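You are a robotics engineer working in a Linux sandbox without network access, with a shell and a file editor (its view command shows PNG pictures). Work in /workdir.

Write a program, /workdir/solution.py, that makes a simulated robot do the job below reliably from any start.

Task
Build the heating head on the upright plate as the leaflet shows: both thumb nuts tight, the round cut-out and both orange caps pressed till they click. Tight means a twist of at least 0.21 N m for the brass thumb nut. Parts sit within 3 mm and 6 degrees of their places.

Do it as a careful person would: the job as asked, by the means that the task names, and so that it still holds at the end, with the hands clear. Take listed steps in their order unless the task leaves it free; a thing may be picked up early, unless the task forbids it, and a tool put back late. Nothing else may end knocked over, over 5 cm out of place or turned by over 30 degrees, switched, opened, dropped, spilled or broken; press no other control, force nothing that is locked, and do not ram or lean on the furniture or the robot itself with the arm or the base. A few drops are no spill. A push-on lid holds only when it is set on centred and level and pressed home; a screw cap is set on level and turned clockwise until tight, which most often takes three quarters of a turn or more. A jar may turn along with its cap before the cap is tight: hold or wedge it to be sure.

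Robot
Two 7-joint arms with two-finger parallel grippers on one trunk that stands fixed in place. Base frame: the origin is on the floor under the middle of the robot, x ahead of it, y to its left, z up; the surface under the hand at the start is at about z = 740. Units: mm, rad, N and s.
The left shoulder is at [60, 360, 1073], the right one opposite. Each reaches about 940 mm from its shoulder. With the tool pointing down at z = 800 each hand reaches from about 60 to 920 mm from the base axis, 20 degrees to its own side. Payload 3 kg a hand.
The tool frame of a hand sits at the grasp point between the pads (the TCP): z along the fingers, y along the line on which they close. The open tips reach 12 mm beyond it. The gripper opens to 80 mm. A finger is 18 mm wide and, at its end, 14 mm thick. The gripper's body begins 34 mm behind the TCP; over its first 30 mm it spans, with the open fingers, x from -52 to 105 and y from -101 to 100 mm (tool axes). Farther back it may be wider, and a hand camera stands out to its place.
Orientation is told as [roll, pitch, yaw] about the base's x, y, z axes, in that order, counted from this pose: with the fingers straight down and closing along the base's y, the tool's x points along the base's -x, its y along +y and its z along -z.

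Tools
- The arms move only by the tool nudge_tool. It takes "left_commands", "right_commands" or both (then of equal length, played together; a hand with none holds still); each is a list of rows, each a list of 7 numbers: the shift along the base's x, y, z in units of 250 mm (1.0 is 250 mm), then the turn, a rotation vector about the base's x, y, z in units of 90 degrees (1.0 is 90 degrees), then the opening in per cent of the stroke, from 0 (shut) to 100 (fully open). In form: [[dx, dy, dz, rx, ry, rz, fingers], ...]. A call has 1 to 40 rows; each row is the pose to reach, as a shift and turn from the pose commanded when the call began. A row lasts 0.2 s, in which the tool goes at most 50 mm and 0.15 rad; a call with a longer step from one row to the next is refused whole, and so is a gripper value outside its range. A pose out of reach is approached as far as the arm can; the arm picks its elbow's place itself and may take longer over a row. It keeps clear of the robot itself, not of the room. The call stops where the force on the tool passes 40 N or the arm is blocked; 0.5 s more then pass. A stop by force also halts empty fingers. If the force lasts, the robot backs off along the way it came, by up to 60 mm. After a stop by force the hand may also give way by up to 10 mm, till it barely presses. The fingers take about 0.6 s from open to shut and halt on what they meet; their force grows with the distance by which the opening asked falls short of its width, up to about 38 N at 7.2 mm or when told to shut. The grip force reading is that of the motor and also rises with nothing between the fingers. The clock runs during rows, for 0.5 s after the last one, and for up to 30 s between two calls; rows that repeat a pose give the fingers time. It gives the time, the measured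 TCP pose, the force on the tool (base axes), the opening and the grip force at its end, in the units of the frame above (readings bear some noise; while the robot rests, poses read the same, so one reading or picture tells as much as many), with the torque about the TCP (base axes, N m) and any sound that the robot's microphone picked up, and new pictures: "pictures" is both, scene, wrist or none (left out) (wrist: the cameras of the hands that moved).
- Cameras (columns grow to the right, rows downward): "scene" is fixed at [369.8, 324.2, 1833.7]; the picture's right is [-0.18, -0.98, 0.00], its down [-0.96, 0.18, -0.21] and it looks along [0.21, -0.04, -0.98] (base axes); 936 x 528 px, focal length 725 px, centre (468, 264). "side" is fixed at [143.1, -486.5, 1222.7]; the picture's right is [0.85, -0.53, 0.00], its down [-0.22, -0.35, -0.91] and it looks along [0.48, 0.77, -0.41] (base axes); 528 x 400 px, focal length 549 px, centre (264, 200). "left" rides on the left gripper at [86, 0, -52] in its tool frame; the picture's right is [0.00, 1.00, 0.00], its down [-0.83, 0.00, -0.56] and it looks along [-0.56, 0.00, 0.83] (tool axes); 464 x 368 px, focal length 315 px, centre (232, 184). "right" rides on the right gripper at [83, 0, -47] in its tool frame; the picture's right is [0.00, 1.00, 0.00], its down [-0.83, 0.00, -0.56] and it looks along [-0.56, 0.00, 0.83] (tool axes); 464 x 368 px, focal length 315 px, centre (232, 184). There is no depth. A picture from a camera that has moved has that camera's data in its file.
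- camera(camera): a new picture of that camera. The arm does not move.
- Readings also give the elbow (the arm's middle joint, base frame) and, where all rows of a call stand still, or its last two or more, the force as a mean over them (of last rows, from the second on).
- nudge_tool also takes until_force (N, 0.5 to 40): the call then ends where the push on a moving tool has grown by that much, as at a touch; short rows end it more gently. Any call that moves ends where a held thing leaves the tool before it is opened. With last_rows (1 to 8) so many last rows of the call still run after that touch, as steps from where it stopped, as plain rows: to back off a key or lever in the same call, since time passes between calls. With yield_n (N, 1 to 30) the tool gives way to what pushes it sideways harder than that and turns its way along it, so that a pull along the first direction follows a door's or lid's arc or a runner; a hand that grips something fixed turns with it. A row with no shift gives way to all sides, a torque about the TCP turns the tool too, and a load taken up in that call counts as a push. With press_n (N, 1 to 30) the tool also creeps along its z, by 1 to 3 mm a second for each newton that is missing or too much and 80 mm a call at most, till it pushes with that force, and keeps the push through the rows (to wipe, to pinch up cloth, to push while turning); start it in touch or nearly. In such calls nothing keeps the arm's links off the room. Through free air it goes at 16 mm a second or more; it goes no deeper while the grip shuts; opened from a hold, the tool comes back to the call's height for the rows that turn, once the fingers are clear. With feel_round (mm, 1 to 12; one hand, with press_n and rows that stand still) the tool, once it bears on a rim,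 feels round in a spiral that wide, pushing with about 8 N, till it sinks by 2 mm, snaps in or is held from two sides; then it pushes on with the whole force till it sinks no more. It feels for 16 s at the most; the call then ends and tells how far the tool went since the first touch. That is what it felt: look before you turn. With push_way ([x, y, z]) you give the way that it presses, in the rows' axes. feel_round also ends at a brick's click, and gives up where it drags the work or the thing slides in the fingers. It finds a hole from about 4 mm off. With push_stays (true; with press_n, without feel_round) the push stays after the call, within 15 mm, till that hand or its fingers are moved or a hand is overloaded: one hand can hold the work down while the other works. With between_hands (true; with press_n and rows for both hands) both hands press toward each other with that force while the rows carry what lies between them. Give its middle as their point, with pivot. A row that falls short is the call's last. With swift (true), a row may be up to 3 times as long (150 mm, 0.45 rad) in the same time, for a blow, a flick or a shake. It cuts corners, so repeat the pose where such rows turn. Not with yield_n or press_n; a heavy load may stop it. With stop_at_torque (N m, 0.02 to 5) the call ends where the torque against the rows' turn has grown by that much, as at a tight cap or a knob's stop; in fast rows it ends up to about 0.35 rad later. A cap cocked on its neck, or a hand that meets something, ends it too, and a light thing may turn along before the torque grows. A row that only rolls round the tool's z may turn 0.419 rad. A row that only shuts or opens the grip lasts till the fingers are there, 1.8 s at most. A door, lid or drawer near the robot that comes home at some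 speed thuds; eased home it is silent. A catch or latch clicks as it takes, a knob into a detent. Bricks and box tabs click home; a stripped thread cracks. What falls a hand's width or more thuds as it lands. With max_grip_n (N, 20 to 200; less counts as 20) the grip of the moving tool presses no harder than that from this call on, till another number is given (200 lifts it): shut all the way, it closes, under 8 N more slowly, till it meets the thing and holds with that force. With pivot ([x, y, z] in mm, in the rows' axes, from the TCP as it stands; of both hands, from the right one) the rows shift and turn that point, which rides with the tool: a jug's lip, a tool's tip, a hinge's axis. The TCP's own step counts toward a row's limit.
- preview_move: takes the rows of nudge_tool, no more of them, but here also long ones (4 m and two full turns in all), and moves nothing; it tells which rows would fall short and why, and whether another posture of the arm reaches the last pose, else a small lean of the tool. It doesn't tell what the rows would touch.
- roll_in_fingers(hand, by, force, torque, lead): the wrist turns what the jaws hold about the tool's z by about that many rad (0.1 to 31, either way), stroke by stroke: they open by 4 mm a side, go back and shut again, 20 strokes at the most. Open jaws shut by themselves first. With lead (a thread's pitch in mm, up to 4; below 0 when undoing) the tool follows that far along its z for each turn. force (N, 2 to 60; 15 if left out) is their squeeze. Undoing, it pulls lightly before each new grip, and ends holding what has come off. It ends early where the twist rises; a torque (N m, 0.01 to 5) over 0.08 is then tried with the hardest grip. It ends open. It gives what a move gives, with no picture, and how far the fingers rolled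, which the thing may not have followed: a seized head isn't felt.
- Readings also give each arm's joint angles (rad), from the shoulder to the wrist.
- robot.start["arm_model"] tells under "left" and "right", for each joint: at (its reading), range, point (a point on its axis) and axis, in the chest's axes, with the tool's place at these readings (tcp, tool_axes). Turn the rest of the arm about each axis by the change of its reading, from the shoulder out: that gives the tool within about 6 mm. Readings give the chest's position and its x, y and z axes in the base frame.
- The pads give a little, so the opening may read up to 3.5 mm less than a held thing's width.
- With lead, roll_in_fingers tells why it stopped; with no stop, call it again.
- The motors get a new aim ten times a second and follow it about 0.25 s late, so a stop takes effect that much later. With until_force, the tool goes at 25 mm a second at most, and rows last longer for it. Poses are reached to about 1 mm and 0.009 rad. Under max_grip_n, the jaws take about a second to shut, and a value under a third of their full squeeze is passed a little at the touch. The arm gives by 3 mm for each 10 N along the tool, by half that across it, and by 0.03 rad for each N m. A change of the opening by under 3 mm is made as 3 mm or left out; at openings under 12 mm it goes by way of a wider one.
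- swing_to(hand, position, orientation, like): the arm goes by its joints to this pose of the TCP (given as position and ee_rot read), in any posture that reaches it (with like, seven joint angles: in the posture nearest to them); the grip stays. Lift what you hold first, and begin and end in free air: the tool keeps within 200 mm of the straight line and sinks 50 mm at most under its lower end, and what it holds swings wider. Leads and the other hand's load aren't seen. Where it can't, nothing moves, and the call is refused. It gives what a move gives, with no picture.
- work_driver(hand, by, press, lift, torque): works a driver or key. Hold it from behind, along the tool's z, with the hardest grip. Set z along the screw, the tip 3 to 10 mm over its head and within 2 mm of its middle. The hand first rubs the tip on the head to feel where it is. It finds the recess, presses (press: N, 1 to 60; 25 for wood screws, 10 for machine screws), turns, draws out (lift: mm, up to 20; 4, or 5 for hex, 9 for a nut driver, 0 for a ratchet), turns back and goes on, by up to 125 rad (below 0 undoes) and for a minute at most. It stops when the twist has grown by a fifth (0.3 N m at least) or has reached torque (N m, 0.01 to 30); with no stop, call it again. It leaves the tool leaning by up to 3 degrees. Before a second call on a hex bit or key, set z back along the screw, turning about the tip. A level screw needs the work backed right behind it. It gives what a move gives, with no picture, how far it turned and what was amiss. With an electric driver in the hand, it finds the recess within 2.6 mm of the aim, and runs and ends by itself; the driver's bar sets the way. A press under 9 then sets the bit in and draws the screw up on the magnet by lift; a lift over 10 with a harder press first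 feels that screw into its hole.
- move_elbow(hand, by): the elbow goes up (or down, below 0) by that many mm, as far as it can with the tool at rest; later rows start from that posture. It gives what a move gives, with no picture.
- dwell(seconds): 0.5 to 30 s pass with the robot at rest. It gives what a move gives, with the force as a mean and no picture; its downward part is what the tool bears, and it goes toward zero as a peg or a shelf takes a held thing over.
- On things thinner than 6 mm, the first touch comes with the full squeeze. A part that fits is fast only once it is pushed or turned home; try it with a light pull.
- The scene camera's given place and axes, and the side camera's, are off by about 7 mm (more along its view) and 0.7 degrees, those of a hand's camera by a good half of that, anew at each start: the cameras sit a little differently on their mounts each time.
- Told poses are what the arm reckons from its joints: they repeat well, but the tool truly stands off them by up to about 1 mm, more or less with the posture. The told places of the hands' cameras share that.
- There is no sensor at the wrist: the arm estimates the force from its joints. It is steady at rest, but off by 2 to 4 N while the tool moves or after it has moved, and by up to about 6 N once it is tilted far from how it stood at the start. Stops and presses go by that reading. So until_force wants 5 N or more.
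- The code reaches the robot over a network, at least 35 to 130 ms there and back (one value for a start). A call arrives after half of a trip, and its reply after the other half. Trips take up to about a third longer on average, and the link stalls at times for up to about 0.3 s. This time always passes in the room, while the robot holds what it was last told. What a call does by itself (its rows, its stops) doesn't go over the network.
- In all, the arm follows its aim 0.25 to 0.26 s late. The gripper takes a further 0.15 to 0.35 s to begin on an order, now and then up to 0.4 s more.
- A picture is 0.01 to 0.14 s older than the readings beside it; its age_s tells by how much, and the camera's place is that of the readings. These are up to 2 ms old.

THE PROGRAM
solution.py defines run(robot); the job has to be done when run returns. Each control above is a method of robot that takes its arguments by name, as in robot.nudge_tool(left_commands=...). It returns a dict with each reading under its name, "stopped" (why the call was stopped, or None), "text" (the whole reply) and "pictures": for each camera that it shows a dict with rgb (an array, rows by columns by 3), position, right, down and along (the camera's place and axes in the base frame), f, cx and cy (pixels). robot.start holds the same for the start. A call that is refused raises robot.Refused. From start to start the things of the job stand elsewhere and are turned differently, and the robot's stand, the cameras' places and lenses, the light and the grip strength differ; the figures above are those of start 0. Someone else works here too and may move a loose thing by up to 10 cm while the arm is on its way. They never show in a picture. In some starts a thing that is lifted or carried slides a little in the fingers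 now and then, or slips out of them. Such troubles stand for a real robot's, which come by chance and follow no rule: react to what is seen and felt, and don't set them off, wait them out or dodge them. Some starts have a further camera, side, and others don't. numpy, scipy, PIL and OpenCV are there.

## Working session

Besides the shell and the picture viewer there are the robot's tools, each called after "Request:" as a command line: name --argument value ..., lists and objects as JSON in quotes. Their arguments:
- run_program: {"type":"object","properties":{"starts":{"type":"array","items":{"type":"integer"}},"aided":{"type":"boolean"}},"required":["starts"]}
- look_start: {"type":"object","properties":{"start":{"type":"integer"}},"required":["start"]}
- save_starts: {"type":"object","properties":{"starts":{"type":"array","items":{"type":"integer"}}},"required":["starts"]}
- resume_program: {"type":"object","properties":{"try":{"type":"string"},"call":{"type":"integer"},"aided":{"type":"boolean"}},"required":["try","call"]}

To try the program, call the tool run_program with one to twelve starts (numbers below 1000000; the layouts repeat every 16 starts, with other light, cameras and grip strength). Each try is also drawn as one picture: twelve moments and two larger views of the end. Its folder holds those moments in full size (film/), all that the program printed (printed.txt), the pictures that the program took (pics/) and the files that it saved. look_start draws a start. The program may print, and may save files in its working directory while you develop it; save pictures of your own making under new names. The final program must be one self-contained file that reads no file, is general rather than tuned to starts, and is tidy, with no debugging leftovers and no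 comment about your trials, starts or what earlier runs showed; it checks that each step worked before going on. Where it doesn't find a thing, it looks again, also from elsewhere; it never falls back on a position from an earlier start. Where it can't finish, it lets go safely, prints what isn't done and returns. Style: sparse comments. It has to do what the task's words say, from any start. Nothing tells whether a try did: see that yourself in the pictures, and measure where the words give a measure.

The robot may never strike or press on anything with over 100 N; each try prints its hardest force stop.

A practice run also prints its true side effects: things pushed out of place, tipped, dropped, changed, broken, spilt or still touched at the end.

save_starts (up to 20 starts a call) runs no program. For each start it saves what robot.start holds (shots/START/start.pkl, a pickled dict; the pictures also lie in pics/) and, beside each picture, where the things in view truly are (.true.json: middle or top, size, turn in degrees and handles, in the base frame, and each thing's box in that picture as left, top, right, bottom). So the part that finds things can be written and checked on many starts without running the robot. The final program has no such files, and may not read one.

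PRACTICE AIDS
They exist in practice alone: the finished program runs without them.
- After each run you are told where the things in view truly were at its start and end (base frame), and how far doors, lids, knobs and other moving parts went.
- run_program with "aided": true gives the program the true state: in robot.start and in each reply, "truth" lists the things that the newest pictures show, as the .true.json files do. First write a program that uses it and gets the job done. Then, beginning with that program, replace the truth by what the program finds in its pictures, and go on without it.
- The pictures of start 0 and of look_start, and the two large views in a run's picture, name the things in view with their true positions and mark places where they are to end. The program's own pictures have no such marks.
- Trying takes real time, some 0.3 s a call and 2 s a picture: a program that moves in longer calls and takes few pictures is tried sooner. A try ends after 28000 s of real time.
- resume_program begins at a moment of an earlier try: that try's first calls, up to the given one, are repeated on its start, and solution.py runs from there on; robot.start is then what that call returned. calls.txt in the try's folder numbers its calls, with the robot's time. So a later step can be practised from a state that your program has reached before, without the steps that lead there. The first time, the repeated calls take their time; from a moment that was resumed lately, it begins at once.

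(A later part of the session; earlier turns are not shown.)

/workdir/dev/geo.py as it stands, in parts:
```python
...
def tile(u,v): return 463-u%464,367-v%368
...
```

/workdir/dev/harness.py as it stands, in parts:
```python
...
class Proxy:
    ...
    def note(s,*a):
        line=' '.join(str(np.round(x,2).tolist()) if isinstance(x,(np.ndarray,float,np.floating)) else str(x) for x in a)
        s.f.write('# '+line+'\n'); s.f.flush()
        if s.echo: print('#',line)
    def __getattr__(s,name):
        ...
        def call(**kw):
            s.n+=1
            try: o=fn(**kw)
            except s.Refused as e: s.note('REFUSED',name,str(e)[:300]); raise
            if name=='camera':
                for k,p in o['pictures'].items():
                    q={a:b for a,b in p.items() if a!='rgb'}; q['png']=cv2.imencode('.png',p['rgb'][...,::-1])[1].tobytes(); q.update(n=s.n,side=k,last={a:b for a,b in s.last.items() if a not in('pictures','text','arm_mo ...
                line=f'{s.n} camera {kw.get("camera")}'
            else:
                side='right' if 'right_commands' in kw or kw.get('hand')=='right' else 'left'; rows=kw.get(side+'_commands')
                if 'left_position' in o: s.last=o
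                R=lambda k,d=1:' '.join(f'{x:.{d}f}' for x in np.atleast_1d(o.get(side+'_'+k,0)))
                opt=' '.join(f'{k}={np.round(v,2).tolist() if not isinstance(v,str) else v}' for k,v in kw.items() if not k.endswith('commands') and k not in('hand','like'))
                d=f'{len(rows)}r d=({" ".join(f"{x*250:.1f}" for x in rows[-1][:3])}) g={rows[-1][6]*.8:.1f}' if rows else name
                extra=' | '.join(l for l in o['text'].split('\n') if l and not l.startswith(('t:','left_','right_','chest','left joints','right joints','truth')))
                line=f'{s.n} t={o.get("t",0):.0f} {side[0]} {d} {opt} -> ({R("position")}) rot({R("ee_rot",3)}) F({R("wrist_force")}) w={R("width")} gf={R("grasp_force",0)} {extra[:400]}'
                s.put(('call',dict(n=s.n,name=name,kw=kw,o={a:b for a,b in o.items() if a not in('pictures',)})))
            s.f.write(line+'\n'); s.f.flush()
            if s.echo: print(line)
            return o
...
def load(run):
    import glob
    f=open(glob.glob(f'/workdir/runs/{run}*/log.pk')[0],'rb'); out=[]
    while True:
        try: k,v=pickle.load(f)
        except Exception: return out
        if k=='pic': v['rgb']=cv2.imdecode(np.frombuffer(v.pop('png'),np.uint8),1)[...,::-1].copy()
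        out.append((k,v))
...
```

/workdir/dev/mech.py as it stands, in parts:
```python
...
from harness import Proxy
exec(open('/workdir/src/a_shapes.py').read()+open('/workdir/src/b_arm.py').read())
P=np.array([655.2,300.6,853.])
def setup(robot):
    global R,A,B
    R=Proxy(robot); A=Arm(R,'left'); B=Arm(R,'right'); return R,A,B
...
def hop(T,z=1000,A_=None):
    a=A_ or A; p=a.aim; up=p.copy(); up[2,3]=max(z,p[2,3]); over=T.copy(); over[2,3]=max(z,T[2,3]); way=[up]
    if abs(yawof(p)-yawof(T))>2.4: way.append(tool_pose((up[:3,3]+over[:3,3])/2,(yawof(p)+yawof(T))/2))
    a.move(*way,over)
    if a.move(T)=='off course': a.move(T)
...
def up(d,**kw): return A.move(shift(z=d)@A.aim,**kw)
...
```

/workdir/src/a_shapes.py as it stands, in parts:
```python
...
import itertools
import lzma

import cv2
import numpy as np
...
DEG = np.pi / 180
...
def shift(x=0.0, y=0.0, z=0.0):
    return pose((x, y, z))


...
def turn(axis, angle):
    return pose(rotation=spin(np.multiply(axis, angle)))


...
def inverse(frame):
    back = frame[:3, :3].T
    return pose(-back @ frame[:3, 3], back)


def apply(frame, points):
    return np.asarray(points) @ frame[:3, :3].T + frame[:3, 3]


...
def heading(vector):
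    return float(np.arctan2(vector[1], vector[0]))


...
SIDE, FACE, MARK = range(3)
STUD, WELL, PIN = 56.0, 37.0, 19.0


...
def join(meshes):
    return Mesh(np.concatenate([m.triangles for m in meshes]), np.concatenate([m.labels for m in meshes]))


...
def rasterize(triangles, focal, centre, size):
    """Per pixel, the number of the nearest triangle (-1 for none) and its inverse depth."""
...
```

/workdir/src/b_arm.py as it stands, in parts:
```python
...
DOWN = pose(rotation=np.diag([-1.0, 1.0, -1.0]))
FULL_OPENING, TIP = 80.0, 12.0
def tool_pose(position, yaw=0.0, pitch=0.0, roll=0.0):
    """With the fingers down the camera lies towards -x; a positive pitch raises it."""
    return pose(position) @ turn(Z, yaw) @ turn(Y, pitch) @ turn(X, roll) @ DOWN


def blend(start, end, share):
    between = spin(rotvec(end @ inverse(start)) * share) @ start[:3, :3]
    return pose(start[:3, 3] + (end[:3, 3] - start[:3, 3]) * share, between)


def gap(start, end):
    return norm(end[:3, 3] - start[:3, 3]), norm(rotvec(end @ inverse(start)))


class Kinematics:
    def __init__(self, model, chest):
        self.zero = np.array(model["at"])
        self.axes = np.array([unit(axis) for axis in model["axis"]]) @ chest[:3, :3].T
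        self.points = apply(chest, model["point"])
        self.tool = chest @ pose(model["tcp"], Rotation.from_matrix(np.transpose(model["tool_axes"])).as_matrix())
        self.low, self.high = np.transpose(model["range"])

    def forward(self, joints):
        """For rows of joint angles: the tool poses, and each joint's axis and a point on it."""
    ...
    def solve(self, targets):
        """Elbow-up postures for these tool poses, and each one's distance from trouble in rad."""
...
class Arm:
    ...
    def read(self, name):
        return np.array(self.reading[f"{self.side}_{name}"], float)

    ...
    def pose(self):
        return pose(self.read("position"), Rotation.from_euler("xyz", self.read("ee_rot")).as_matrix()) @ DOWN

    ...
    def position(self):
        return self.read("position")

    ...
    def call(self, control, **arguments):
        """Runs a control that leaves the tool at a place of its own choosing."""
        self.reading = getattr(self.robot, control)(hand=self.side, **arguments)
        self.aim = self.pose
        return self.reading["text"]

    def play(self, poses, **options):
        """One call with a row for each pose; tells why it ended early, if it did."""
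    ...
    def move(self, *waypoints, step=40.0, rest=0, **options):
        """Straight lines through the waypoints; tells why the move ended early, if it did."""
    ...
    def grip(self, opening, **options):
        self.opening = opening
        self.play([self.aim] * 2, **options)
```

View /workdir/dev/leaflet.png

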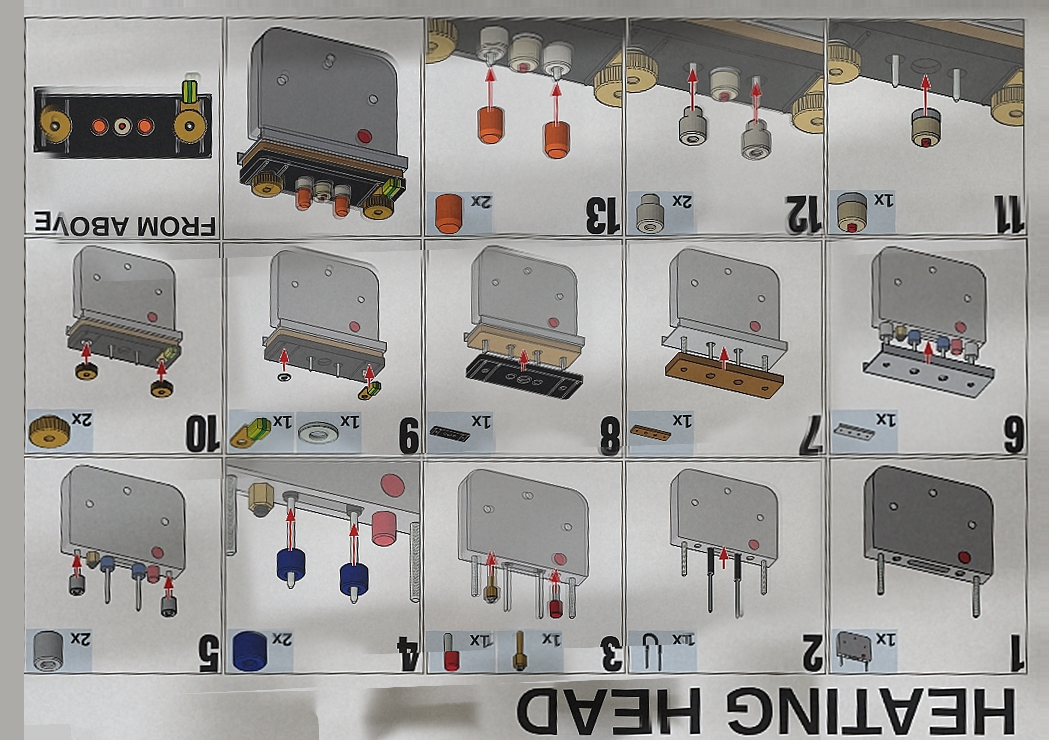

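View /workdir/start0/pics/000_scene.png

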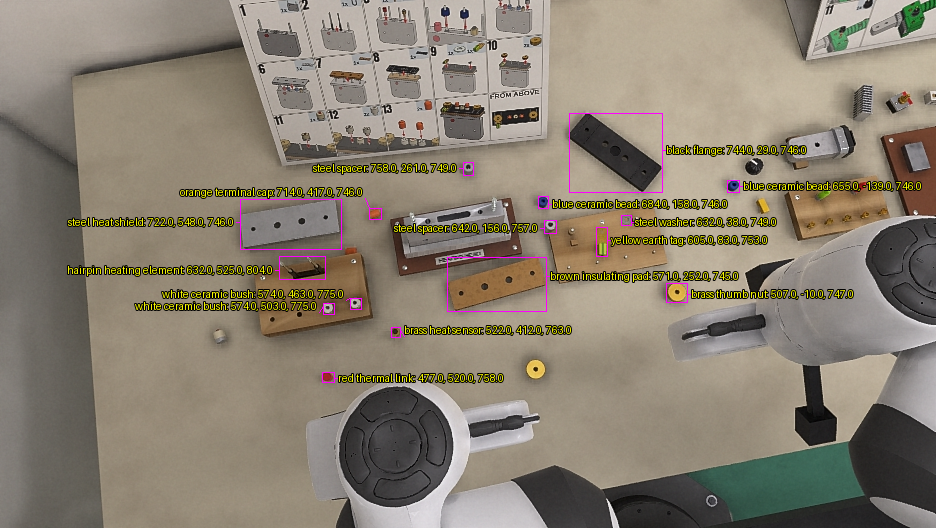

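```bash
cd /workdir; cat > solution.py <<'E'
import sys; sys.path.insert(0,'/workdir/dev')
from mech import *
def run(robot):
    R,A,B=setup(robot)
    B.move(tool_pose((330,-420,1100)))
    A.opening=0
    for yaw,pitch,roll,z0 in [(0,0,0,765),(0,-20,0,775),(0,-30,0,785),(0,-40,0,800),(0,-50,0,815),(0,-60,0,830),(-90,30,0,770),(-90,45,0,775),(-90,55,0,785),(-90,65,0,800),(0,0,15,770),(0,0,25,785),(0,0,35,800),(0,0,-25,785),(0,0,-35,800)]:
        T=tool_pose((480 if pitch<=0 else 430,760 if pitch<=0 else 800,z0),yaw*DEG,pitch*DEG,roll*DEG)
        hop(T,860); A.play([A.aim]*2)
        s=A.move(shift(z=742-z0)@T,step=2.5,until_force=6)
        print(yaw,pitch,roll,'z',A.position[2]-740,A.force,A.read('wrist_torque'),str(s)[:30],A.joints)
        up(30)
E
```

```text
(no output)
```

Request:
run_program --starts '[0]'

```text
start 0: the program ran to its end; ended at 138 s after 77 calls; force stops 0; side effects: none; picture: runs/012_start0/film.png
truly, at the start (base frame, mm): hairpin heating element middle [632.0, 525.0, 804.0], turned -90.0 degrees; brass heat sensor middle [522.0, 412.0, 763.0], turned 21.0 degrees; red thermal link middle [477.0, 520.0, 758.0], turned 118.0 degrees; blue ceramic bead middle [684.0, 158.0, 746.0], turned -140.0 degrees; steel spacer middle [758.0, 261.0, 749.0], turned -62.0 degrees; white ceramic bush middle [574.0, 503.0, 775.0], turned -90.0 degrees; blue ceramic bead middle [655.0, -139.0, 746.0], turned -8.0 degrees; steel spacer middle [642.0, 156.0, 757.0], turned 92.0 degrees; white ceramic bush middle [574.0, 463.0, 775.0], turned -90.0 degrees; steel heat shield middle [722.0, 548.0, 746.0], turned -91.0 degrees; brown insulating pad middle [571.0, 252.0, 745.0], turned 95.0 degrees; black flange middle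 [744.0, 29.0, 746.0], turned 40.0 degrees; yellow earth tag middle [605.0, 83.0, 753.0], turned -102.0 degrees; steel washer middle [632.0, 38.0, 749.0], turned -94.0 degrees; brass thumb nut middle [507.0, -10.0, 747.0], turned -165.0 degrees; orange terminal cap middle [714.0, 417.0, 746.0], turned -75.0 degrees
truly, at the end (base frame, mm): hairpin heating element middle [632.0, 525.0, 804.0], turned -90.0 degrees; brass heat sensor middle [522.0, 412.0, 763.0], turned 21.0 degrees; red thermal link middle [477.0, 520.0, 758.0], turned 118.0 degrees; blue ceramic bead middle [684.0, 158.0, 746.0], turned -140.0 degrees; steel spacer middle [758.0, 261.0, 749.0], turned -62.0 degrees; white ceramic bush middle [574.0, 503.0, 775.0], turned -90.0 degrees; blue ceramic bead middle [655.0, -139.0, 746.0], turned -8.0 degrees; steel spacer middle [642.0, 156.0, 757.0], turned 92.0 degrees; white ceramic bush middle [574.0, 463.0, 775.0], turned -90.0 degrees; steel heat shield middle [722.0, 548.0, 746.0], turned -91.0 degrees; brown insulating pad middle [571.0, 252.0, 745.0], turned 95.0 degrees; black flange middle [744.0, 29.0, 746.0], turned 40.0 degrees; yellow earth tag middle [605.0, 83.0, 753.0], turned -102.0 degrees; steel washer middle [632.0, 38.0, 749.0], turned -94.0 degrees; brass thumb nut middle [507.0, -10.0, 747.0], turned -165.0 degrees; orange terminal cap middle [714.0, 417.0, 746.0], turned -75.0 degrees
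0 0 0 z 12.399999999999977 [ 0.6 -0.9  0. ] [0.   0.06 0.09] stopped in row 8 (left hand):  [-0.443  0.684 -0.29   2.044  0.408  0.468 -1.038]
0 -20 0 z 14.5 [ 0.7 -0.4 -1.1] [ 0.02 -0.09  0.08] stopped in row 11 (left hand): [-0.77   0.641  0.058  2.114  1.012  0.23  -1.705]
0 -30 0 z 15.0 [-0.9 -1.   0. ] [0.   0.01 0.2 ] stopped in row 15 (left hand): [-0.894  0.649  0.162  2.08   1.44   0.269 -2.169]
0 -40 0 z 23.399999999999977 [-0.9 -0.3 -0.6] [-0.12 -0.32  0.16] stopped in row 17 (left hand): [-0.934  0.627  0.15   2.093  1.744  0.412 -2.487]
0 -50 0 z 40.799999999999955 [-0.8 -1.   0.8] [-0.02 -0.03  0.18] stopped in row 17 (left hand): [-0.995  0.592  0.15   2.136  1.881  0.585 -2.646]
0 -60 0 z 59.799999999999955 [-0.4 -1.7  0.5] [-0.04  0.04  0.2 ] stopped in row 14 (left hand): [-1.059  0.569  0.148  2.182  1.944  0.784 -2.751]
-90 30 0 z 15.200000000000045 [-0.1 -2.1  1.6] [ 0.23 -0.04 -0.03] stopped in row 9 (left hand):  [-1.410e-01  8.100e-01 -6.300e-01  2.276e+00  2.000e-03 -1.290e-01
 -2.115e+00]
-90 45 0 z 15.200000000000045 [-1.5 -2.3  0.7] [ 0.25 -0.2  -0.07] stopped in row 11 (left hand): [ 0.173  1.093 -0.867  2.3    0.042 -0.279 -1.845]
-90 55 0 z 16.899999999999977 [-0.7 -1.6  0.9] [ 0.29  0.03 -0.08] stopped in row 14 (left hand): [ 0.353  1.323 -0.962  2.309  0.129 -0.311 -1.689]
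-90 65 0 z 37.200000000000045 [-0.4 -3.5  2.3] [0.24 0.02 0.03] stopped in row 13 (left hand): [ 0.515  1.527 -1.033  2.33   0.225 -0.286 -1.553]
0 0 15 z 15.299999999999955 [-0.3 -1.3  1.5] [ 0.08 -0.05  0.14] stopped in row 8 (left hand):  [ 0.045  0.846 -0.672  2.1    0.878  0.323 -1.26 ]
0 0 25 z 17.0 [-0.3 -1.4 -0.1] [ 0.3  -0.15  0.01] stopped in row 14 (left hand): [ 0.082  0.873 -0.649  2.159  0.815  0.094 -1.14 ]
0 0 35 z 25.200000000000045 [-0.9 -1.5  0.5] [ 0.37 -0.06 -0.05] stopped in row 17 (left hand): [ 0.204  0.956 -0.723  2.201  0.757 -0.035 -0.983]
0 0 -25 z 16.799999999999955 [ 0.2 -0.5 -0.5] [-0.13 -0.14 -0.07] stopped in row 14 (left hand): [-0.298  0.888 -0.611  1.74   0.846  1.166 -1.354]
0 0 -35 z 24.5 [-0.1 -1.3  3. ] [ 0.07 -0.06 -0.19] stopped in row 17 (left hand): [-0.396  0.941 -0.579  1.602  0.838  1.388 -1.347]
```

```bash
cd /workdir
cat > src/e_plan.py <<'E'


# ---------------------------------------------------------------- free space

CORNER, CELLS = np.array([150, -400]), np.array([950, 1500])
PITCH_RANGE = (-31 * DEG, 50 * DEG)


def surface(low, high, spacing):
    """Points over the faces of a box."""
    ticks = [np.linspace(a, b, int(np.ceil((b - a) / spacing)) + 1) for a, b in zip(low, high)]
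    grid = np.stack(np.meshgrid(*ticks), -1).reshape(-1, 3)
    return grid[((grid == low) | (grid == high)).any(1)]


def finger_points(width, slack):
    """What the fingers sweep as they shut on a thing of that width, from `slack` further out."""
    inner, outer = width / 2, width / 2 + slack
    one = [surface((-9, inner, -6), (9, outer + 14, TIP), 3)]
    one += [surface((-10.5, inner + 0.3 * back, -back), (10.5, outer + min(26, 11 + 0.6 * back), -back), 4)
            for back in range(10, 36, 4)]
    return np.vstack([np.vstack(one), np.vstack(one) * (1, -1, 1)])


BODY = np.vstack([surface((-18, -101, -50), (18, 101, -34), 7), surface((-24, -101, -92), (24, 101, -56), 9),
                  surface((-53, -19, -80), (-24, 19, -42), 8), surface((24, -9, -72), (88, 9, -54), 8),
                  apply(pose((86, 0, -52)) @ turn(Y, -34 * DEG), surface((-12, -13, -23), (12, 13, 2), 7))])
BOWL = np.array([(np.cos(2.4 * i) * np.sin(a), np.sin(2.4 * i) * np.sin(a), -np.cos(a))
                 for i, a in enumerate(np.arccos(np.linspace(1, 0, 45)))])


def link_points(kinematics, joints):
    """The underside of the wrist and the forearm, as a chain of balls."""
    tools, axes, points = kinematics.forward(joints)
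    along, forearm, hinge = tools[:, :3, 2], axes[:, 4], axes[:, 5]
    wrist = points[:, 5] + hinge * ((points[:, 4] - points[:, 5]) * hinge).sum(1, keepdims=True)
    forearm = forearm * np.sign(((points[:, 3] - wrist) * forearm).sum(1, keepdims=True))
    hinge = hinge * kinematics.left_hinge
    neck = tools[:, :3, 3] - 207 * along
    balls = [(neck + 80 * along, 46), (neck + 40 * along, 50), (neck, 54), ((neck + wrist) / 2, 54), (wrist, 55),
             (wrist + 40 * hinge, 55), (wrist + 80 * hinge, 52), (wrist + 75 * hinge + 60 * forearm, 40)]
    balls += [(wrist + back * forearm + 30 * hinge, 65) for back in (130, 190, 250)]
    return np.hstack([centre[:, None] + radius * BOWL for centre, radius in balls])


class Terrain:
    """The height of all that stands about. A hand that is clear of it is also clear further up."""

    def __init__(self, things, clutter):
        points = join([thing.mesh for thing in things]).triangles
        depth = 1e4 / (points[..., 2:] - 600)
        _, near = rasterize(np.dstack([(points[..., 1::-1] - CORNER[::-1]) * depth, depth]), 1, (0, 0), CELLS[::-1])
        self.maps = {0: np.maximum(600 + 1e4 * near, clutter).astype(np.float32)}

    def heights(self, points, margin=0):
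        if margin not in self.maps:
            disc = np.hypot(*np.indices((2 * margin + 1,) * 2) - margin) < margin + 0.4
            self.maps[margin] = cv2.dilate(self.maps[0], disc.astype(np.uint8))
        cells = (points[..., :2] - CORNER + 0.5).astype(int).clip(0, CELLS - 1)
        return self.maps[margin][cells[..., 0], cells[..., 1]]

    def sink(self, points, margin):
        return (self.heights(points, margin) - points[..., 2]).max(-1)

    def lift(self, tools, points, margin):
        """How far each tool pose has to rise for these points of it to be clear."""
        return self.sink(points @ tools[:, :3, :3].transpose(0, 2, 1) + tools[:, None, :3, 3], margin)

    def hand_lift(self, tools, width, slack, margin, headroom=1.0):
        return np.maximum(self.lift(tools, finger_points(width, slack), margin) + headroom,
                          self.lift(tools, BODY, margin + 3) + margin + 1)

    def arm_lift(self, kinematics, joints):
        return self.sink(link_points(kinematics, joints), 14) + 6


def raised(tools, lifts):
    result = np.array(tools)
    result[..., 2, 3] += lifts
    return result


def first_fit(tools, costs, terrain, kinematics):
    """The number of the cheapest tool pose that the arm takes with ease and with its links clear."""
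    best, order = (np.inf, None), np.argsort(costs)[:np.isfinite(costs).sum()]
    for first in range(0, min(len(order), 1500), 60):
        batch = order[first:first + 60]
        if costs[batch[0]] >= best[0]:
            break
        joints, room = kinematics.solve(tools[batch])
        total = costs[batch] + 10 * (0.35 - room).clip(0)
        total[(room < 0.08) | (terrain.arm_lift(kinematics, joints) > 0)] = np.inf
        if total.min() < best[0]:
            best = total.min(), batch[total.argmin()]
    return best


# ---------------------------------------------------------------- grasps

@dataclass
class Hold:
    """How a part is held: all in its own frame."""
    width: float
    zone: tuple
    tips: float
    across: np.ndarray = None
    centre: tuple = (0, 0)
    slides: tuple = (0, -3, 3, -6, 6)
    lean: float = 11 * DEG


LONG = {"across": X, "slides": (0, -10, 10, -22, 22, -35, 35, -46, 46, -56, 56)}
HOLDS = {
    "element": Hold(42, (66, 118), 102, Y, slides=(0,), lean=42 * DEG),
    "link": Hold(13, (22, 36.5), 26, lean=21 * DEG), "sensor": Hold(13, (30, 42), 32, lean=21 * DEG),
    "bead": Hold(15, (0.7, 12.3), 3), "spacer": Hold(16, (0.7, 17.3), 6),
    "shield": Hold(53, (0, 12), 1.5, **LONG), "pad": Hold(44, (0, 10), 1.5, **LONG),
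    "flange": Hold(50, (0, 10), 1.5, **LONG),
    "tag": Hold(12, (1, 9), 1.5, Y, (-28.5, 0)), "washer": Hold(16, (0, 1.8), -1, slides=(0, -3, 3)),
    "nut": Hold(28, (5.7, 14.3), 7), "cutout": Hold(16, (0.8, 16), 5), "bush": Hold(15, (8, 18.3), 9.5),
    "cap": Hold(13, (0, 14), 3),
}
CLEARANCES = ((5.0, 3, 0.0), (3.5, 2, 1.0), (2.0, 1, 3.0))


@dataclass
class Grasp:
    tool: np.ndarray
    opening: float
    cost: float


def overhang(tools):
    """How far the pads reach below the TCP."""
    return 9 * np.abs(tools[:, 2, 0]) - TIP * tools[:, 2, 2]


def righting_pitch(name, in_hand):
    """The hand's pitch at which a part that is held like this stands upright."""
    axis = in_hand[..., :3, 2]
    if name in EITHER_WAY_UP:
        axis = axis * np.where(axis[..., 2:] > 0, -1, 1)
    return np.arctan2(axis[..., 0], -axis[..., 2])


def grasp_candidates(thing):
    """Tool poses round a part, with what each costs by its awkwardness alone."""
    hold, axis = HOLDS[thing.name], thing.pose[:3, 2]
    across = np.cross(Z, axis) if hold.across is None else thing.pose[:3, :3] @ hold.across
    free = hold.across is None and abs(axis[2]) > 0.98
    yaws = np.arange(0, 360, 10) * DEG if free else heading(across) + np.add.outer((-90, 90), (0, -8, 8)).ravel() * DEG
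    pitches = np.array((0, -10, 10, -20, 20, -30, 30, 40, 50)) * DEG
    rolls = np.array((0, -7, 7, -14, 14)) * DEG
    yaw, pitch, roll, slide = (a.ravel() for a in np.meshgrid(yaws, pitches, rolls, hold.slides))
    tools = np.tile(np.eye(4), (len(yaw), 1, 1))
    tools[:, :3, :3] = Rotation.from_euler("ZXY", np.column_stack([yaw, roll, pitch])).as_matrix() @ DOWN[:3, :3]
    closing = tools[:, :3, 1]
    skew = np.arcsin(np.abs(closing @ axis).clip(0, 1)) if hold.across is None else np.arccos(
        np.abs(closing @ across).clip(0, 1))
    low, high = hold.zone
    line = apply(thing.pose, [(*hold.centre, z) for z in np.linspace(max(low, high - 18), high, 15)])
    sideways = np.column_stack([np.cos(yaw), np.sin(yaw), 0 * yaw]) * slide[:, None]
    tips = apply(thing.pose, (*hold.centre, hold.tips))[2] if axis[2] > 0.9 else line[:, 2].min() - 5
    tools[:, :3, 3] = line.mean(0) + sideways - (TIP - 2 if thing.name == "washer" else 3) * tools[:, :3, 2]
    tools[:, 2, 3] = tips + overhang(tools)
    lines = line + (sideways[:, None] if hold.across is X else np.zeros((len(yaw), 1, 1)))
    costs = 14 * skew + 1.5 * np.abs(pitch) + 3 * np.abs(roll) + np.abs(slide) * (0.06 if hold.across is X else 0.25)
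    keep = skew < 16 * DEG
    return tools[keep], lines[keep], costs[keep], np.abs(slide[keep])


def regrasp_costs(thing, tools, slides):
    """What it costs that a part cannot go straight to its place from these grasps."""
    hold = HOLDS[thing.name]
    in_hand = np.linalg.inv(tools) @ thing.pose
    pitch = righting_pitch(thing.name, in_hand)
    rest = pitch.clip(*PITCH_RANGE)
    up = np.column_stack([np.sin(rest), 0 * rest, -np.cos(rest)])
    foot = in_hand[:, :3, :3] @ (*hold.centre, 0) + in_hand[:, :3, 3]
    fall = (foot * up).sum(1) + 9 * np.abs(up[:, 0]) - TIP * up[:, 2] + 1
    fall = fall.clip(0) * (np.abs(pitch - rest) < 1) * (thing.name not in EITHER_WAY_UP)
    return ((np.abs(pitch) > hold.lean) | (slides > 25)) * (3 + 12 * np.abs(pitch - rest) + 0.6 * fall)


def plan_grasp(thing, terrain, kinematics, shunned=()):
    """The best way to take a part from a terrain that leaves it out; None if there is no room."""
    hold = HOLDS[thing.name]
    tools, lines, costs, slides = grasp_candidates(thing)
    for tool in shunned:
        costs += 3 * (np.abs(tools[:, :3, 1] @ tool[:3, 1]) > 0.93)
    length = min(hold.zone[1] - hold.zone[0], 18)
    headroom, best = (-0.5 if thing.name == "washer" else 1.0), None
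    order = np.argsort(costs)
    for batch in np.array_split(order, 1 + len(order) // 300):
        for slack, margin, penalty in CLEARANCES:
            if best and costs[batch[0]] + penalty >= best.cost:
                break
            lifts = terrain.lift(tools[batch], finger_points(hold.width, slack)[::5], margin) + headroom
            near = batch[lifts < (16 if thing.pose[2, 2] < 0.9 else hold.zone[1] - hold.tips)]
            if not len(near):
                continue
            poses = raised(tools[near], terrain.hand_lift(tools[near], hold.width, slack, margin, headroom).clip(0))
            local = (lines[near] - poses[:, None, :3, 3]) @ poses[:, :3, :3]
            share = ((np.abs(local[..., 0]) < 8) & (local[..., 2] > -6) & (local[..., 2] < TIP)).mean(1)
            total = costs[near] + penalty + regrasp_costs(thing, poses, slides[near])
            total += 5 * (1 - share * length / min(0.85 * length, 9)).clip(0)
            total[share * length < min(0.7 * length, 3.5)] = np.inf
            cost, index = first_fit(poses, total, terrain, kinematics)
            if index is not None and (not best or cost < best.cost):
                best = Grasp(poses[index], min(hold.width + 2 * slack, FULL_OPENING), cost)
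    return best


def plan_release(name, in_hand, goals, terrain, kinematics, most, costs=0.0):
    """The best tool pose that brings a held part to one of these poses, or at most `most` above it."""
    tools, best = np.asarray(goals) @ inverse(in_hand), None
    for slack, margin, penalty in ((3.0, 2, 0.0), (2.0, 1, 1.0)):
        lifts = terrain.hand_lift(tools, HOLDS[name].width, slack, margin, 0.3).clip(0)
        total = np.where(lifts <= most, costs + penalty + 0.15 * lifts, np.inf)
        cost, index = first_fit(raised(tools, lifts), total, terrain, kinematics)
        if index is not None and (not best or cost < best.cost):
            best = Grasp(raised(tools[index], lifts[index]), HOLDS[name].width + 2 * slack, cost)
    return best


def plan_route(start, joints, end, terrain, kinematics, opening, load):
    """Waypoints that rise, cross over and come down; they turn the wrist the way it can go."""
    path = kinematics.forward(np.linspace(joints, kinematics.solve(end)[0][0], 25))[0]
    path[:, :3, 3] += np.linspace(start[:3, 3] - path[0, :3, 3], end[:3, 3] - path[-1, :3, 3], len(path))
    path[0], path[-1] = start, end
    steps = np.array([gap(a, b) for a, b in zip(path, path[1:])]).sum(0)
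    margin = 3 if steps[0] < 10 and steps[1] < 0.1 else 14
    dense = np.array([blend(a, b, share) for a, b in zip(path, path[1:]) for share in (0, 0.33, 0.67)])
    points = np.vstack([finger_points(opening, 0)[::3], BODY, load])
    lifts = np.maximum(terrain.lift(dense, points, margin) + margin,
                       terrain.arm_lift(kinematics, kinematics.solve(path)[0]).repeat(3)[:-3] + 4)
    height = max(start[2, 3], end[2, 3], (dense[:, 2, 3] + lifts).max())
    count = int(np.clip(max(steps[0] / 36, steps[1] / 0.12) + 2, 2, len(path)))
    across = [blend(path[int(i)], path[min(int(i) + 1, len(path) - 1)], i % 1)
              for i in np.linspace(0, len(path) - 1, count)]
    return [raised(tool, height - tool[2, 3]) for tool in across] + [end]
E
python3 - <<'E'
import re
s=open('/workdir/src/a_shapes.py').read()
s=s.replace("import lzma\n","import lzma\nfrom dataclasses import dataclass\n")
s=s.replace("STUD, WELL, PIN = 56.0, 37.0, 19.0\n","TABLE, STUD, WELL, PIN = 740.0, 56.0, 37.0, 19.0\nEITHER_WAY_UP = (\"bead\", \"spacer\", \"washer\", \"pad\")\n")
open('/workdir/src/a_shapes.py','w').write(s)
s=open('/workdir/src/b_arm.py').read()
s=s.replace("""        self.low, self.high = np.transpose(model["range"])
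""","""        self.low, self.high = np.transpose(model["range"])
        self.left_hinge = np.sign(self.forward(np.zeros((1, 7)))[1][0, 5, 1])
""")
open('/workdir/src/b_arm.py','w').write(s)
import pickle,numpy as np
d=pickle.load(open('/workdir/shots/0/start.pkl','rb'))
print(d.keys()); m=d['arm_model']['left']
for k,v in m.items(): print(k,np.round(v,2).tolist())
E
tail -3 /tmp/n1.log
```

```text
dict_keys(['stopped', 'text', 't', 'left_position', 'left_ee_rot', 'left_wrist_force', 'left_wrist_torque', 'left_width', 'left_grasp_force', 'left_joint angles', 'left_elbow', 'right_position', 'right_ee_rot', 'right_wrist_force', 'right_wrist_torque', 'right_width', 'right_grasp_force', 'right_joint angles', 'right_elbow', 'chest position', 'chest axes', 'pictures', 'arm_model'])
at [-0.01, -0.81, -0.03, 2.71, -0.02, 1.23, -0.03]
range [[-2.86, 2.86], [-1.73, 1.73], [-2.86, 2.86], [0.1, 3.04], [-2.86, 2.86], [-0.58, 3.12], [-3.65, 2.08]]
point [[60.0, 360.0, 0.0], [60.0, 360.0, 0.0], [-167.9, 356.9, 218.9], [-110.8, 360.0, 278.3], [278.7, 372.0, 229.5], [278.7, 372.0, 229.5], [366.6, 374.2, 122.5]]
axis [[0.0, 0.0, -1.0], [-0.01, 1.0, 0.0], [0.72, 0.01, -0.69], [-0.03, 1.0, -0.02], [-0.94, -0.02, 0.33], [-0.03, 1.0, -0.0], [0.0, 0.0, 1.0]]
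0.30 step 8598 loss 0.2684 0.1157
0.35 step 9832 loss 0.2586 0.1124
0.39 step 11041 loss 0.2597 0.1114Traceback (most recent call last):
  File "<stdin>", line 15, in <module>
    return _wrapfunc(a, 'round', decimals=decimals, out=out)
    return _wrapit(obj, method, *args, **kwds)
    result = getattr(arr, method)(*args, **kwds)
numpy._core._exceptions._UFuncOutputCastingError: Cannot cast ufunc 'multiply' output from dtype('float64') to dtype('bool') with casting rule 'same_kind'
```

```bash
cd /workdir; python3 - <<'E'
s=open('/workdir/src/b_arm.py').read()
s=s.replace("""        self.left_hinge = np.sign(self.forward(np.zeros((1, 7)))[1][0, 5, 1])
""","")
open('/workdir/src/b_arm.py','w').write(s)
s=open('/workdir/src/e_plan.py').read()
a=s.index("    along, forearm, hinge ="); b=s.index("    neck = tools")
s=s[:a]+"    along, forearm, hinge, wrist = tools[:, :3, 2], axes[:, 4], axes[:, 5], points[:, 5]\n"+s[b:]
open('/workdir/src/e_plan.py','w').write(s)
E
cat > dev/mech2.py <<'E'
import os; os.environ['OPENBLAS_NUM_THREADS']='1'
import sys,time,pickle; sys.path.insert(0,'/workdir/dev')
from harness import Proxy
exec(''.join(open(f'/workdir/src/{n}.py').read() for n in('a_shapes','b_arm','e_plan')))
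class Thing:
    def __init__(s,name,pose): s.name,s.pose=name,pose
    @property
    def mesh(s): return MESHES[s.name].at(s.pose)
def at(n,x,y,z=740,yaw=0): return Thing(n,shift(x,y,z)@turn(Z,yaw*DEG))
def lying(n,x,y,yaw,r,h): return Thing(n,shift(x,y,740+r)@turn(Z,yaw*DEG)@turn(Y,90*DEG)@shift(z=-h/2))
P=shift(655.2,300.6,853)
W=dict(plate=Thing('plate',P),holder=at('holder',655,300),rack=at('rack',602,525),board=at('board',602,75),leaflet=at('leaflet',803,339.5,yaw=-4.3),
 element=Thing('element',P@shift(z=-61)),link=Thing('link',P@shift(0,37,-22)),sensor=Thing('sensor',P@shift(0,-37,-30)),
 bead1=at('bead',684,158),bead2=at('bead',655,-139),spacer1=at('spacer',642,156,748),spacer2=at('spacer',758,261),shield=at('shield',722,548,yaw=-1),pad=at('pad',571,252,yaw=5),flange=at('flange',744,29,yaw=-50),
 tag=Thing('tag',shift(605,83,748)@turn(Z,-12*DEG)@shift(15)),washer=at('washer',632,38,748),nut1=at('nut',507,-10),nut2=at('nut',440,200),bush1=at('bush',574,503,766),bush2=at('bush',574,463,766),
 cutout=lying('cutout',566.8,674.5,11,8,17),cap1=lying('cap',714,417,-75,6.5,16),cap2=lying('cap',665,455,0,6.5,16))
SEAT=dict(bead1=(19,0),bead2=(-19,0),spacer1=(56,0),spacer2=(-56,0),shield=(0,8),pad=(0,20),flange=(0,30),tag=(56,40),washer=(-56,40),nut1=(56,42),nut2=(-56,42),cutout=(0,38),bush1=(19,32),bush2=(-19,32),cap1=(19,51),cap2=(-19,51))
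def seat(k): return P@shift(0,*SEAT[k])
def terrain(*skip): return Terrain([t for k,t in W.items() if k not in skip],740)
def kin(start): return Kinematics(start['arm_model']['left'],pose(start['chest position'],np.transpose(start['chest axes'])))
K=kin(pickle.load(open('/workdir/shots/0/start.pkl','rb')))
def ypr(T): return np.round(Rotation.from_matrix(T[:3,:3]@DOWN[:3,:3]).as_euler('ZXY',degrees=True)[[0,2,1]])
def setup(robot,done=()):
    global R,A,B
    R=Proxy(robot); A=Arm(R,'left'); B=Arm(R,'right')
    for k in done: W[k].pose=seat(k)
    return R,A,B
def snap(tag=''): R.note('pic',tag); R.camera(camera='left')
def up(d,**kw): return A.move(shift(z=d)@A.aim,**kw)
def go(T,te,load=np.zeros((0,3))):
    way=plan_route(A.aim,A.joints,T,te,K,A.opening,load); s=A.move(*way[:-1]); q=K.solve(T)[0][0]
    if abs(q[2]-A.joints[2])>.2: R.note('elbow',q,A.joints); A.call('move_elbow',by=200); R.note('after',A.joints)
    if A.move(T,step=25)=='off course': A.move(T)
def pick(k,force=200):
    t=W[k]; te=terrain(k); g=plan_grasp(t,te,K); R.note('grasp',k,g.tool[:3,3],ypr(g.tool),g.opening,g.cost); A.opening=g.opening
    go(shift(z=30)@g.tool,terrain()); snap('above'); A.move(shift(z=4)@g.tool,step=10); A.move(g.tool,step=2,until_force=6); A.grip(0,max_grip_n=force); H=inverse(A.aim)@t.pose; up(25,step=8); snap('lifted'); return H
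def load_of(k,H): return apply(H,MESHES[W[k].name].triangles.reshape(-1,3)[::3])
def over(k,H,h=12,top=None):
    t=W[k]; n=t.name; te=terrain(k); S=seat(k)
    angs=[0] if n=='tag' else [0,180] if HOLDS[n].across is not None else np.arange(0,360,5.)+ypr(inverse(H))[0]
    goals=[S@turn(Z,a*DEG) for a in angs]; yaw=np.array([ypr(g@inverse(H))[0] for g in goals])
    g=plan_release(n,H,goals,te,K,45,np.abs(np.abs(yaw)-70)/60+(yaw>0)*.3)
    drop=(g.tool@H)[2,3]-S[2,3]; R.note('release',k,g.tool[:3,3],ypr(g.tool),g.opening,g.cost,'drop',drop)
    top=top or (912 if n in('bead','shield','pad','flange','bush','cap') else 901 if n!='cutout' else 893)
    go(raised(g.tool,top+h-(g.tool@H)[2,3]-(10 if n=='shield' else 0)),te,load_of(k,H)); snap('over'); return g
def place(k,H):
    g=over(k,H); s=A.move(shift(z=-1.5)@g.tool,step=4,until_force=6); R.note('short',A.position[2]-g.tool[2,3]); snap('down')
    if A.position[2]-g.tool[2,3]>3:
        A.play([A.aim]*4,press_n=6,feel_round=4,push_way=[0,0,-1]); R.note('short',A.position[2]-g.tool[2,3]); snap('felt')
        if A.position[2]-g.tool[2,3]>1: A.move(raised(A.aim,g.tool[2,3]-A.aim[2,3]),step=4,until_force=6)
    A.grip(g.opening); W[k].pose=seat(k); up(45,step=12); snap('left')
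def set_down(k,H,xy,yaw=0):
    t=W[k]; te=terrain(k); p=float(np.clip(righting_pitch(t.name,H),*PITCH_RANGE)); T=tool_pose((0,0,0),yaw*DEG,p); F=T@H; pts=apply(F,MESHES[t.name].triangles.reshape(-1,3))
    T[:3,3]=(xy[0]-F[0,3],xy[1]-F[1,3],max(740-pts[:,2].min(),741+overhang(T[None])[0])); R.note('set down',k,T[:3,3],ypr(T),'fall',T[2,3]+pts[:,2].min()-740)
    go(shift(z=15)@T,te,load_of(k,H)); snap('over'); A.move(shift(z=-1)@T,step=3,until_force=6); A.grip(HOLDS[t.name].width+8); up(45,step=10); snap('left')
    t.pose=shift(*xy,740)@turn(Z,heading((T@H)[:3,0]) if HOLDS[t.name].across is not None else 0)
if __name__=='__main__':
    for k in SEAT:
        t0=time.time(); te=terrain(k); t1=time.time(); g=plan_grasp(W[k],te,K); t2=time.time()
        print(k,f'{t1-t0:.2f} {t2-t1:.2f}',g and (np.round(g.tool[:3,3]-W[k].pose[:3,3],1),ypr(g.tool),g.opening,round(g.cost,2)))
        W[k].pose=seat(k)
E
cd dev; python3 mech2.py
```

```text
bead1 0.04 0.12 (array([ 0.,  0., 15.]), array([80.,  0.,  0.]), 25.0, np.float64(0.0))
bead2 0.02 0.11 (array([ 0.,  0., 15.]), array([-0.,  0.,  0.]), 25.0, np.float64(0.0))
spacer1 0.01 0.11 (array([ 0.,  0., 18.]), array([40.,  0.,  0.]), 26.0, np.float64(0.0))
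spacer2 0.01 2.75 (array([-2. ,  0.7, 26.6]), array([-40.,  20.,  14.]), 20.0, np.float64(13.97))
shield 0.03 0.10 (array([ 0. ,  0. , 13.5]), array([-91.,   0.,   0.]), 63.0, np.float64(0.0))
pad 0.01 0.47 (array([ -2.9, -55.9,  13.5]), array([87.,  0.,  0.]), 51.0, np.float64(10.7))
flange 0.01 0.09 (array([ 0. ,  0. , 13.5]), array([40.,  0.,  0.]), 60.0, np.float64(0.29))
tag 0.01 0.09 (array([-27.9,   5.9,  13.5]), array([-12.,   0.,   0.]), 22.0, np.float64(0.0))
washer 0.01 0.08 (array([ 0. ,  0. , 11.5]), array([-100.,    0.,    0.]), 26.0, np.float64(0.0))
nut1 0.01 0.10 (array([ 0.,  0., 19.]), array([50.,  0.,  0.]), 38.0, np.float64(0.39))
nut2 0.01 0.40 (array([ 0.5, -0.2, 20.4]), array([160., -10.,  -0.]), 38.0, np.float64(1.82))
cutout 0.01 0.64 (array([12.7,  2.5,  9.9]), array([-169.,  -30.,    0.]), 26.0, np.float64(8.03))
bush1 0.03 0.10 (array([ 0. ,  0. , 21.5]), array([110.,   0.,   0.]), 25.0, np.float64(0.76))
bush2 0.01 0.14 (array([ 0. ,  0. , 21.5]), array([100.,   0.,   0.]), 25.0, np.float64(0.92))
cap1 0.01 0.59 (array([ 2.2, -6.7, 11.5]), array([97., -0.,  7.]), 23.0, np.float64(15.19))
cap2 0.01 0.28 (array([14.9,  1.1, 10. ]), array([ 8., 40.,  0.]), 23.0, np.float64(13.37))
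```

```bash
cd /workdir; grep -n " r " runs/008*/calls.log | tail -3; cat > solution.py <<'E'
import sys; sys.path.insert(0,'/workdir/dev')
from mech2 import *
def run(robot):
    R,A,B=setup(robot)
    B.move(tool_pose((330,-420,1100)))
    for k in('bead1','bead2','spacer1'): place(k,pick(k))
    set_down('spacer2',pick('spacer2'),(480,450),-60); place('spacer2',pick('spacer2'))
    place('shield',pick('shield'))
    set_down('pad',pick('pad'),(500,450),90); place('pad',pick('pad'))
    for k in('flange','tag','washer'): place(k,pick(k))
E
```

```text
1:1 t=4 r 11r d=(-59.4 -432.9 -9.6) g=80.0  -> (350.2 -399.3 1099.8) rot(0.000 0.000 0.000) F(1.0 0.2 0.9) w=80.0 gf=0 
```

Request:
resume_program --try "008_start0" --call 75

```text
start 0: the program ran to its end; ended at 369 s after 189 calls; force stops 1, the hardest at 40 N; side effects: none; picture: runs/013_start0/film.png
truly, at the start (base frame, mm): hairpin heating element middle [632.0, 525.0, 804.0], turned -90.0 degrees; brass heat sensor middle [522.0, 412.0, 763.0], turned 21.0 degrees; red thermal link middle [477.0, 520.0, 758.0], turned 118.0 degrees; blue ceramic bead middle [684.0, 158.0, 746.0], turned -140.0 degrees; steel spacer middle [758.0, 261.0, 749.0], turned -62.0 degrees; white ceramic bush middle [574.0, 503.0, 775.0], turned -90.0 degrees; blue ceramic bead middle [655.0, -139.0, 746.0], turned -8.0 degrees; steel spacer middle [642.0, 156.0, 757.0], turned 92.0 degrees; white ceramic bush middle [574.0, 463.0, 775.0], turned -90.0 degrees; steel heat shield middle [722.0, 548.0, 746.0], turned -91.0 degrees; brown insulating pad middle [571.0, 252.0, 745.0], turned 95.0 degrees; black flange middle [744.0, 29.0, 746.0], turned 40.0 degrees; yellow earth tag middle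 [605.0, 83.0, 753.0], turned -102.0 degrees; steel washer middle [632.0, 38.0, 749.0], turned -94.0 degrees; brass thumb nut middle [507.0, -10.0, 747.0], turned -165.0 degrees; orange terminal cap middle [714.0, 417.0, 746.0], turned -75.0 degrees
truly, at the end (base frame, mm): hairpin heating element middle [655.0, 300.0, 852.0], turned -90.0 degrees; brass heat sensor middle [655.0, 263.0, 847.0], turned 15.0 degrees; red thermal link middle [656.0, 337.0, 850.0], turned 118.0 degrees; blue ceramic bead middle [655.0, 320.0, 863.0], turned 70.0 degrees; steel spacer middle [655.0, 243.0, 863.0], turned -172.0 degrees; white ceramic bush middle [574.0, 503.0, 775.0], turned -90.0 degrees; blue ceramic bead middle [655.0, 281.0, 862.0], turned -81.0 degrees; steel spacer middle [656.0, 356.0, 863.0], turned 122.0 degrees; white ceramic bush middle [574.0, 463.0, 775.0], turned -90.0 degrees; steel heat shield middle [656.0, 299.0, 868.0], turned -90.0 degrees; brown insulating pad middle [571.0, 252.0, 745.0], turned 95.0 degrees; black flange middle [655.0, 299.0, 880.0], turned -90.0 degrees; yellow earth tag middle [640.0, 356.0, 889.0], turned -90.0 degrees; steel washer middle [655.0, 244.0, 885.0], turned -73.0 degrees; brass thumb nut middle [507.0, -10.0, 747.0], turned -165.0 degrees; orange terminal cap middle [714.0, 417.0, 746.0], turned -75.0 degrees
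```

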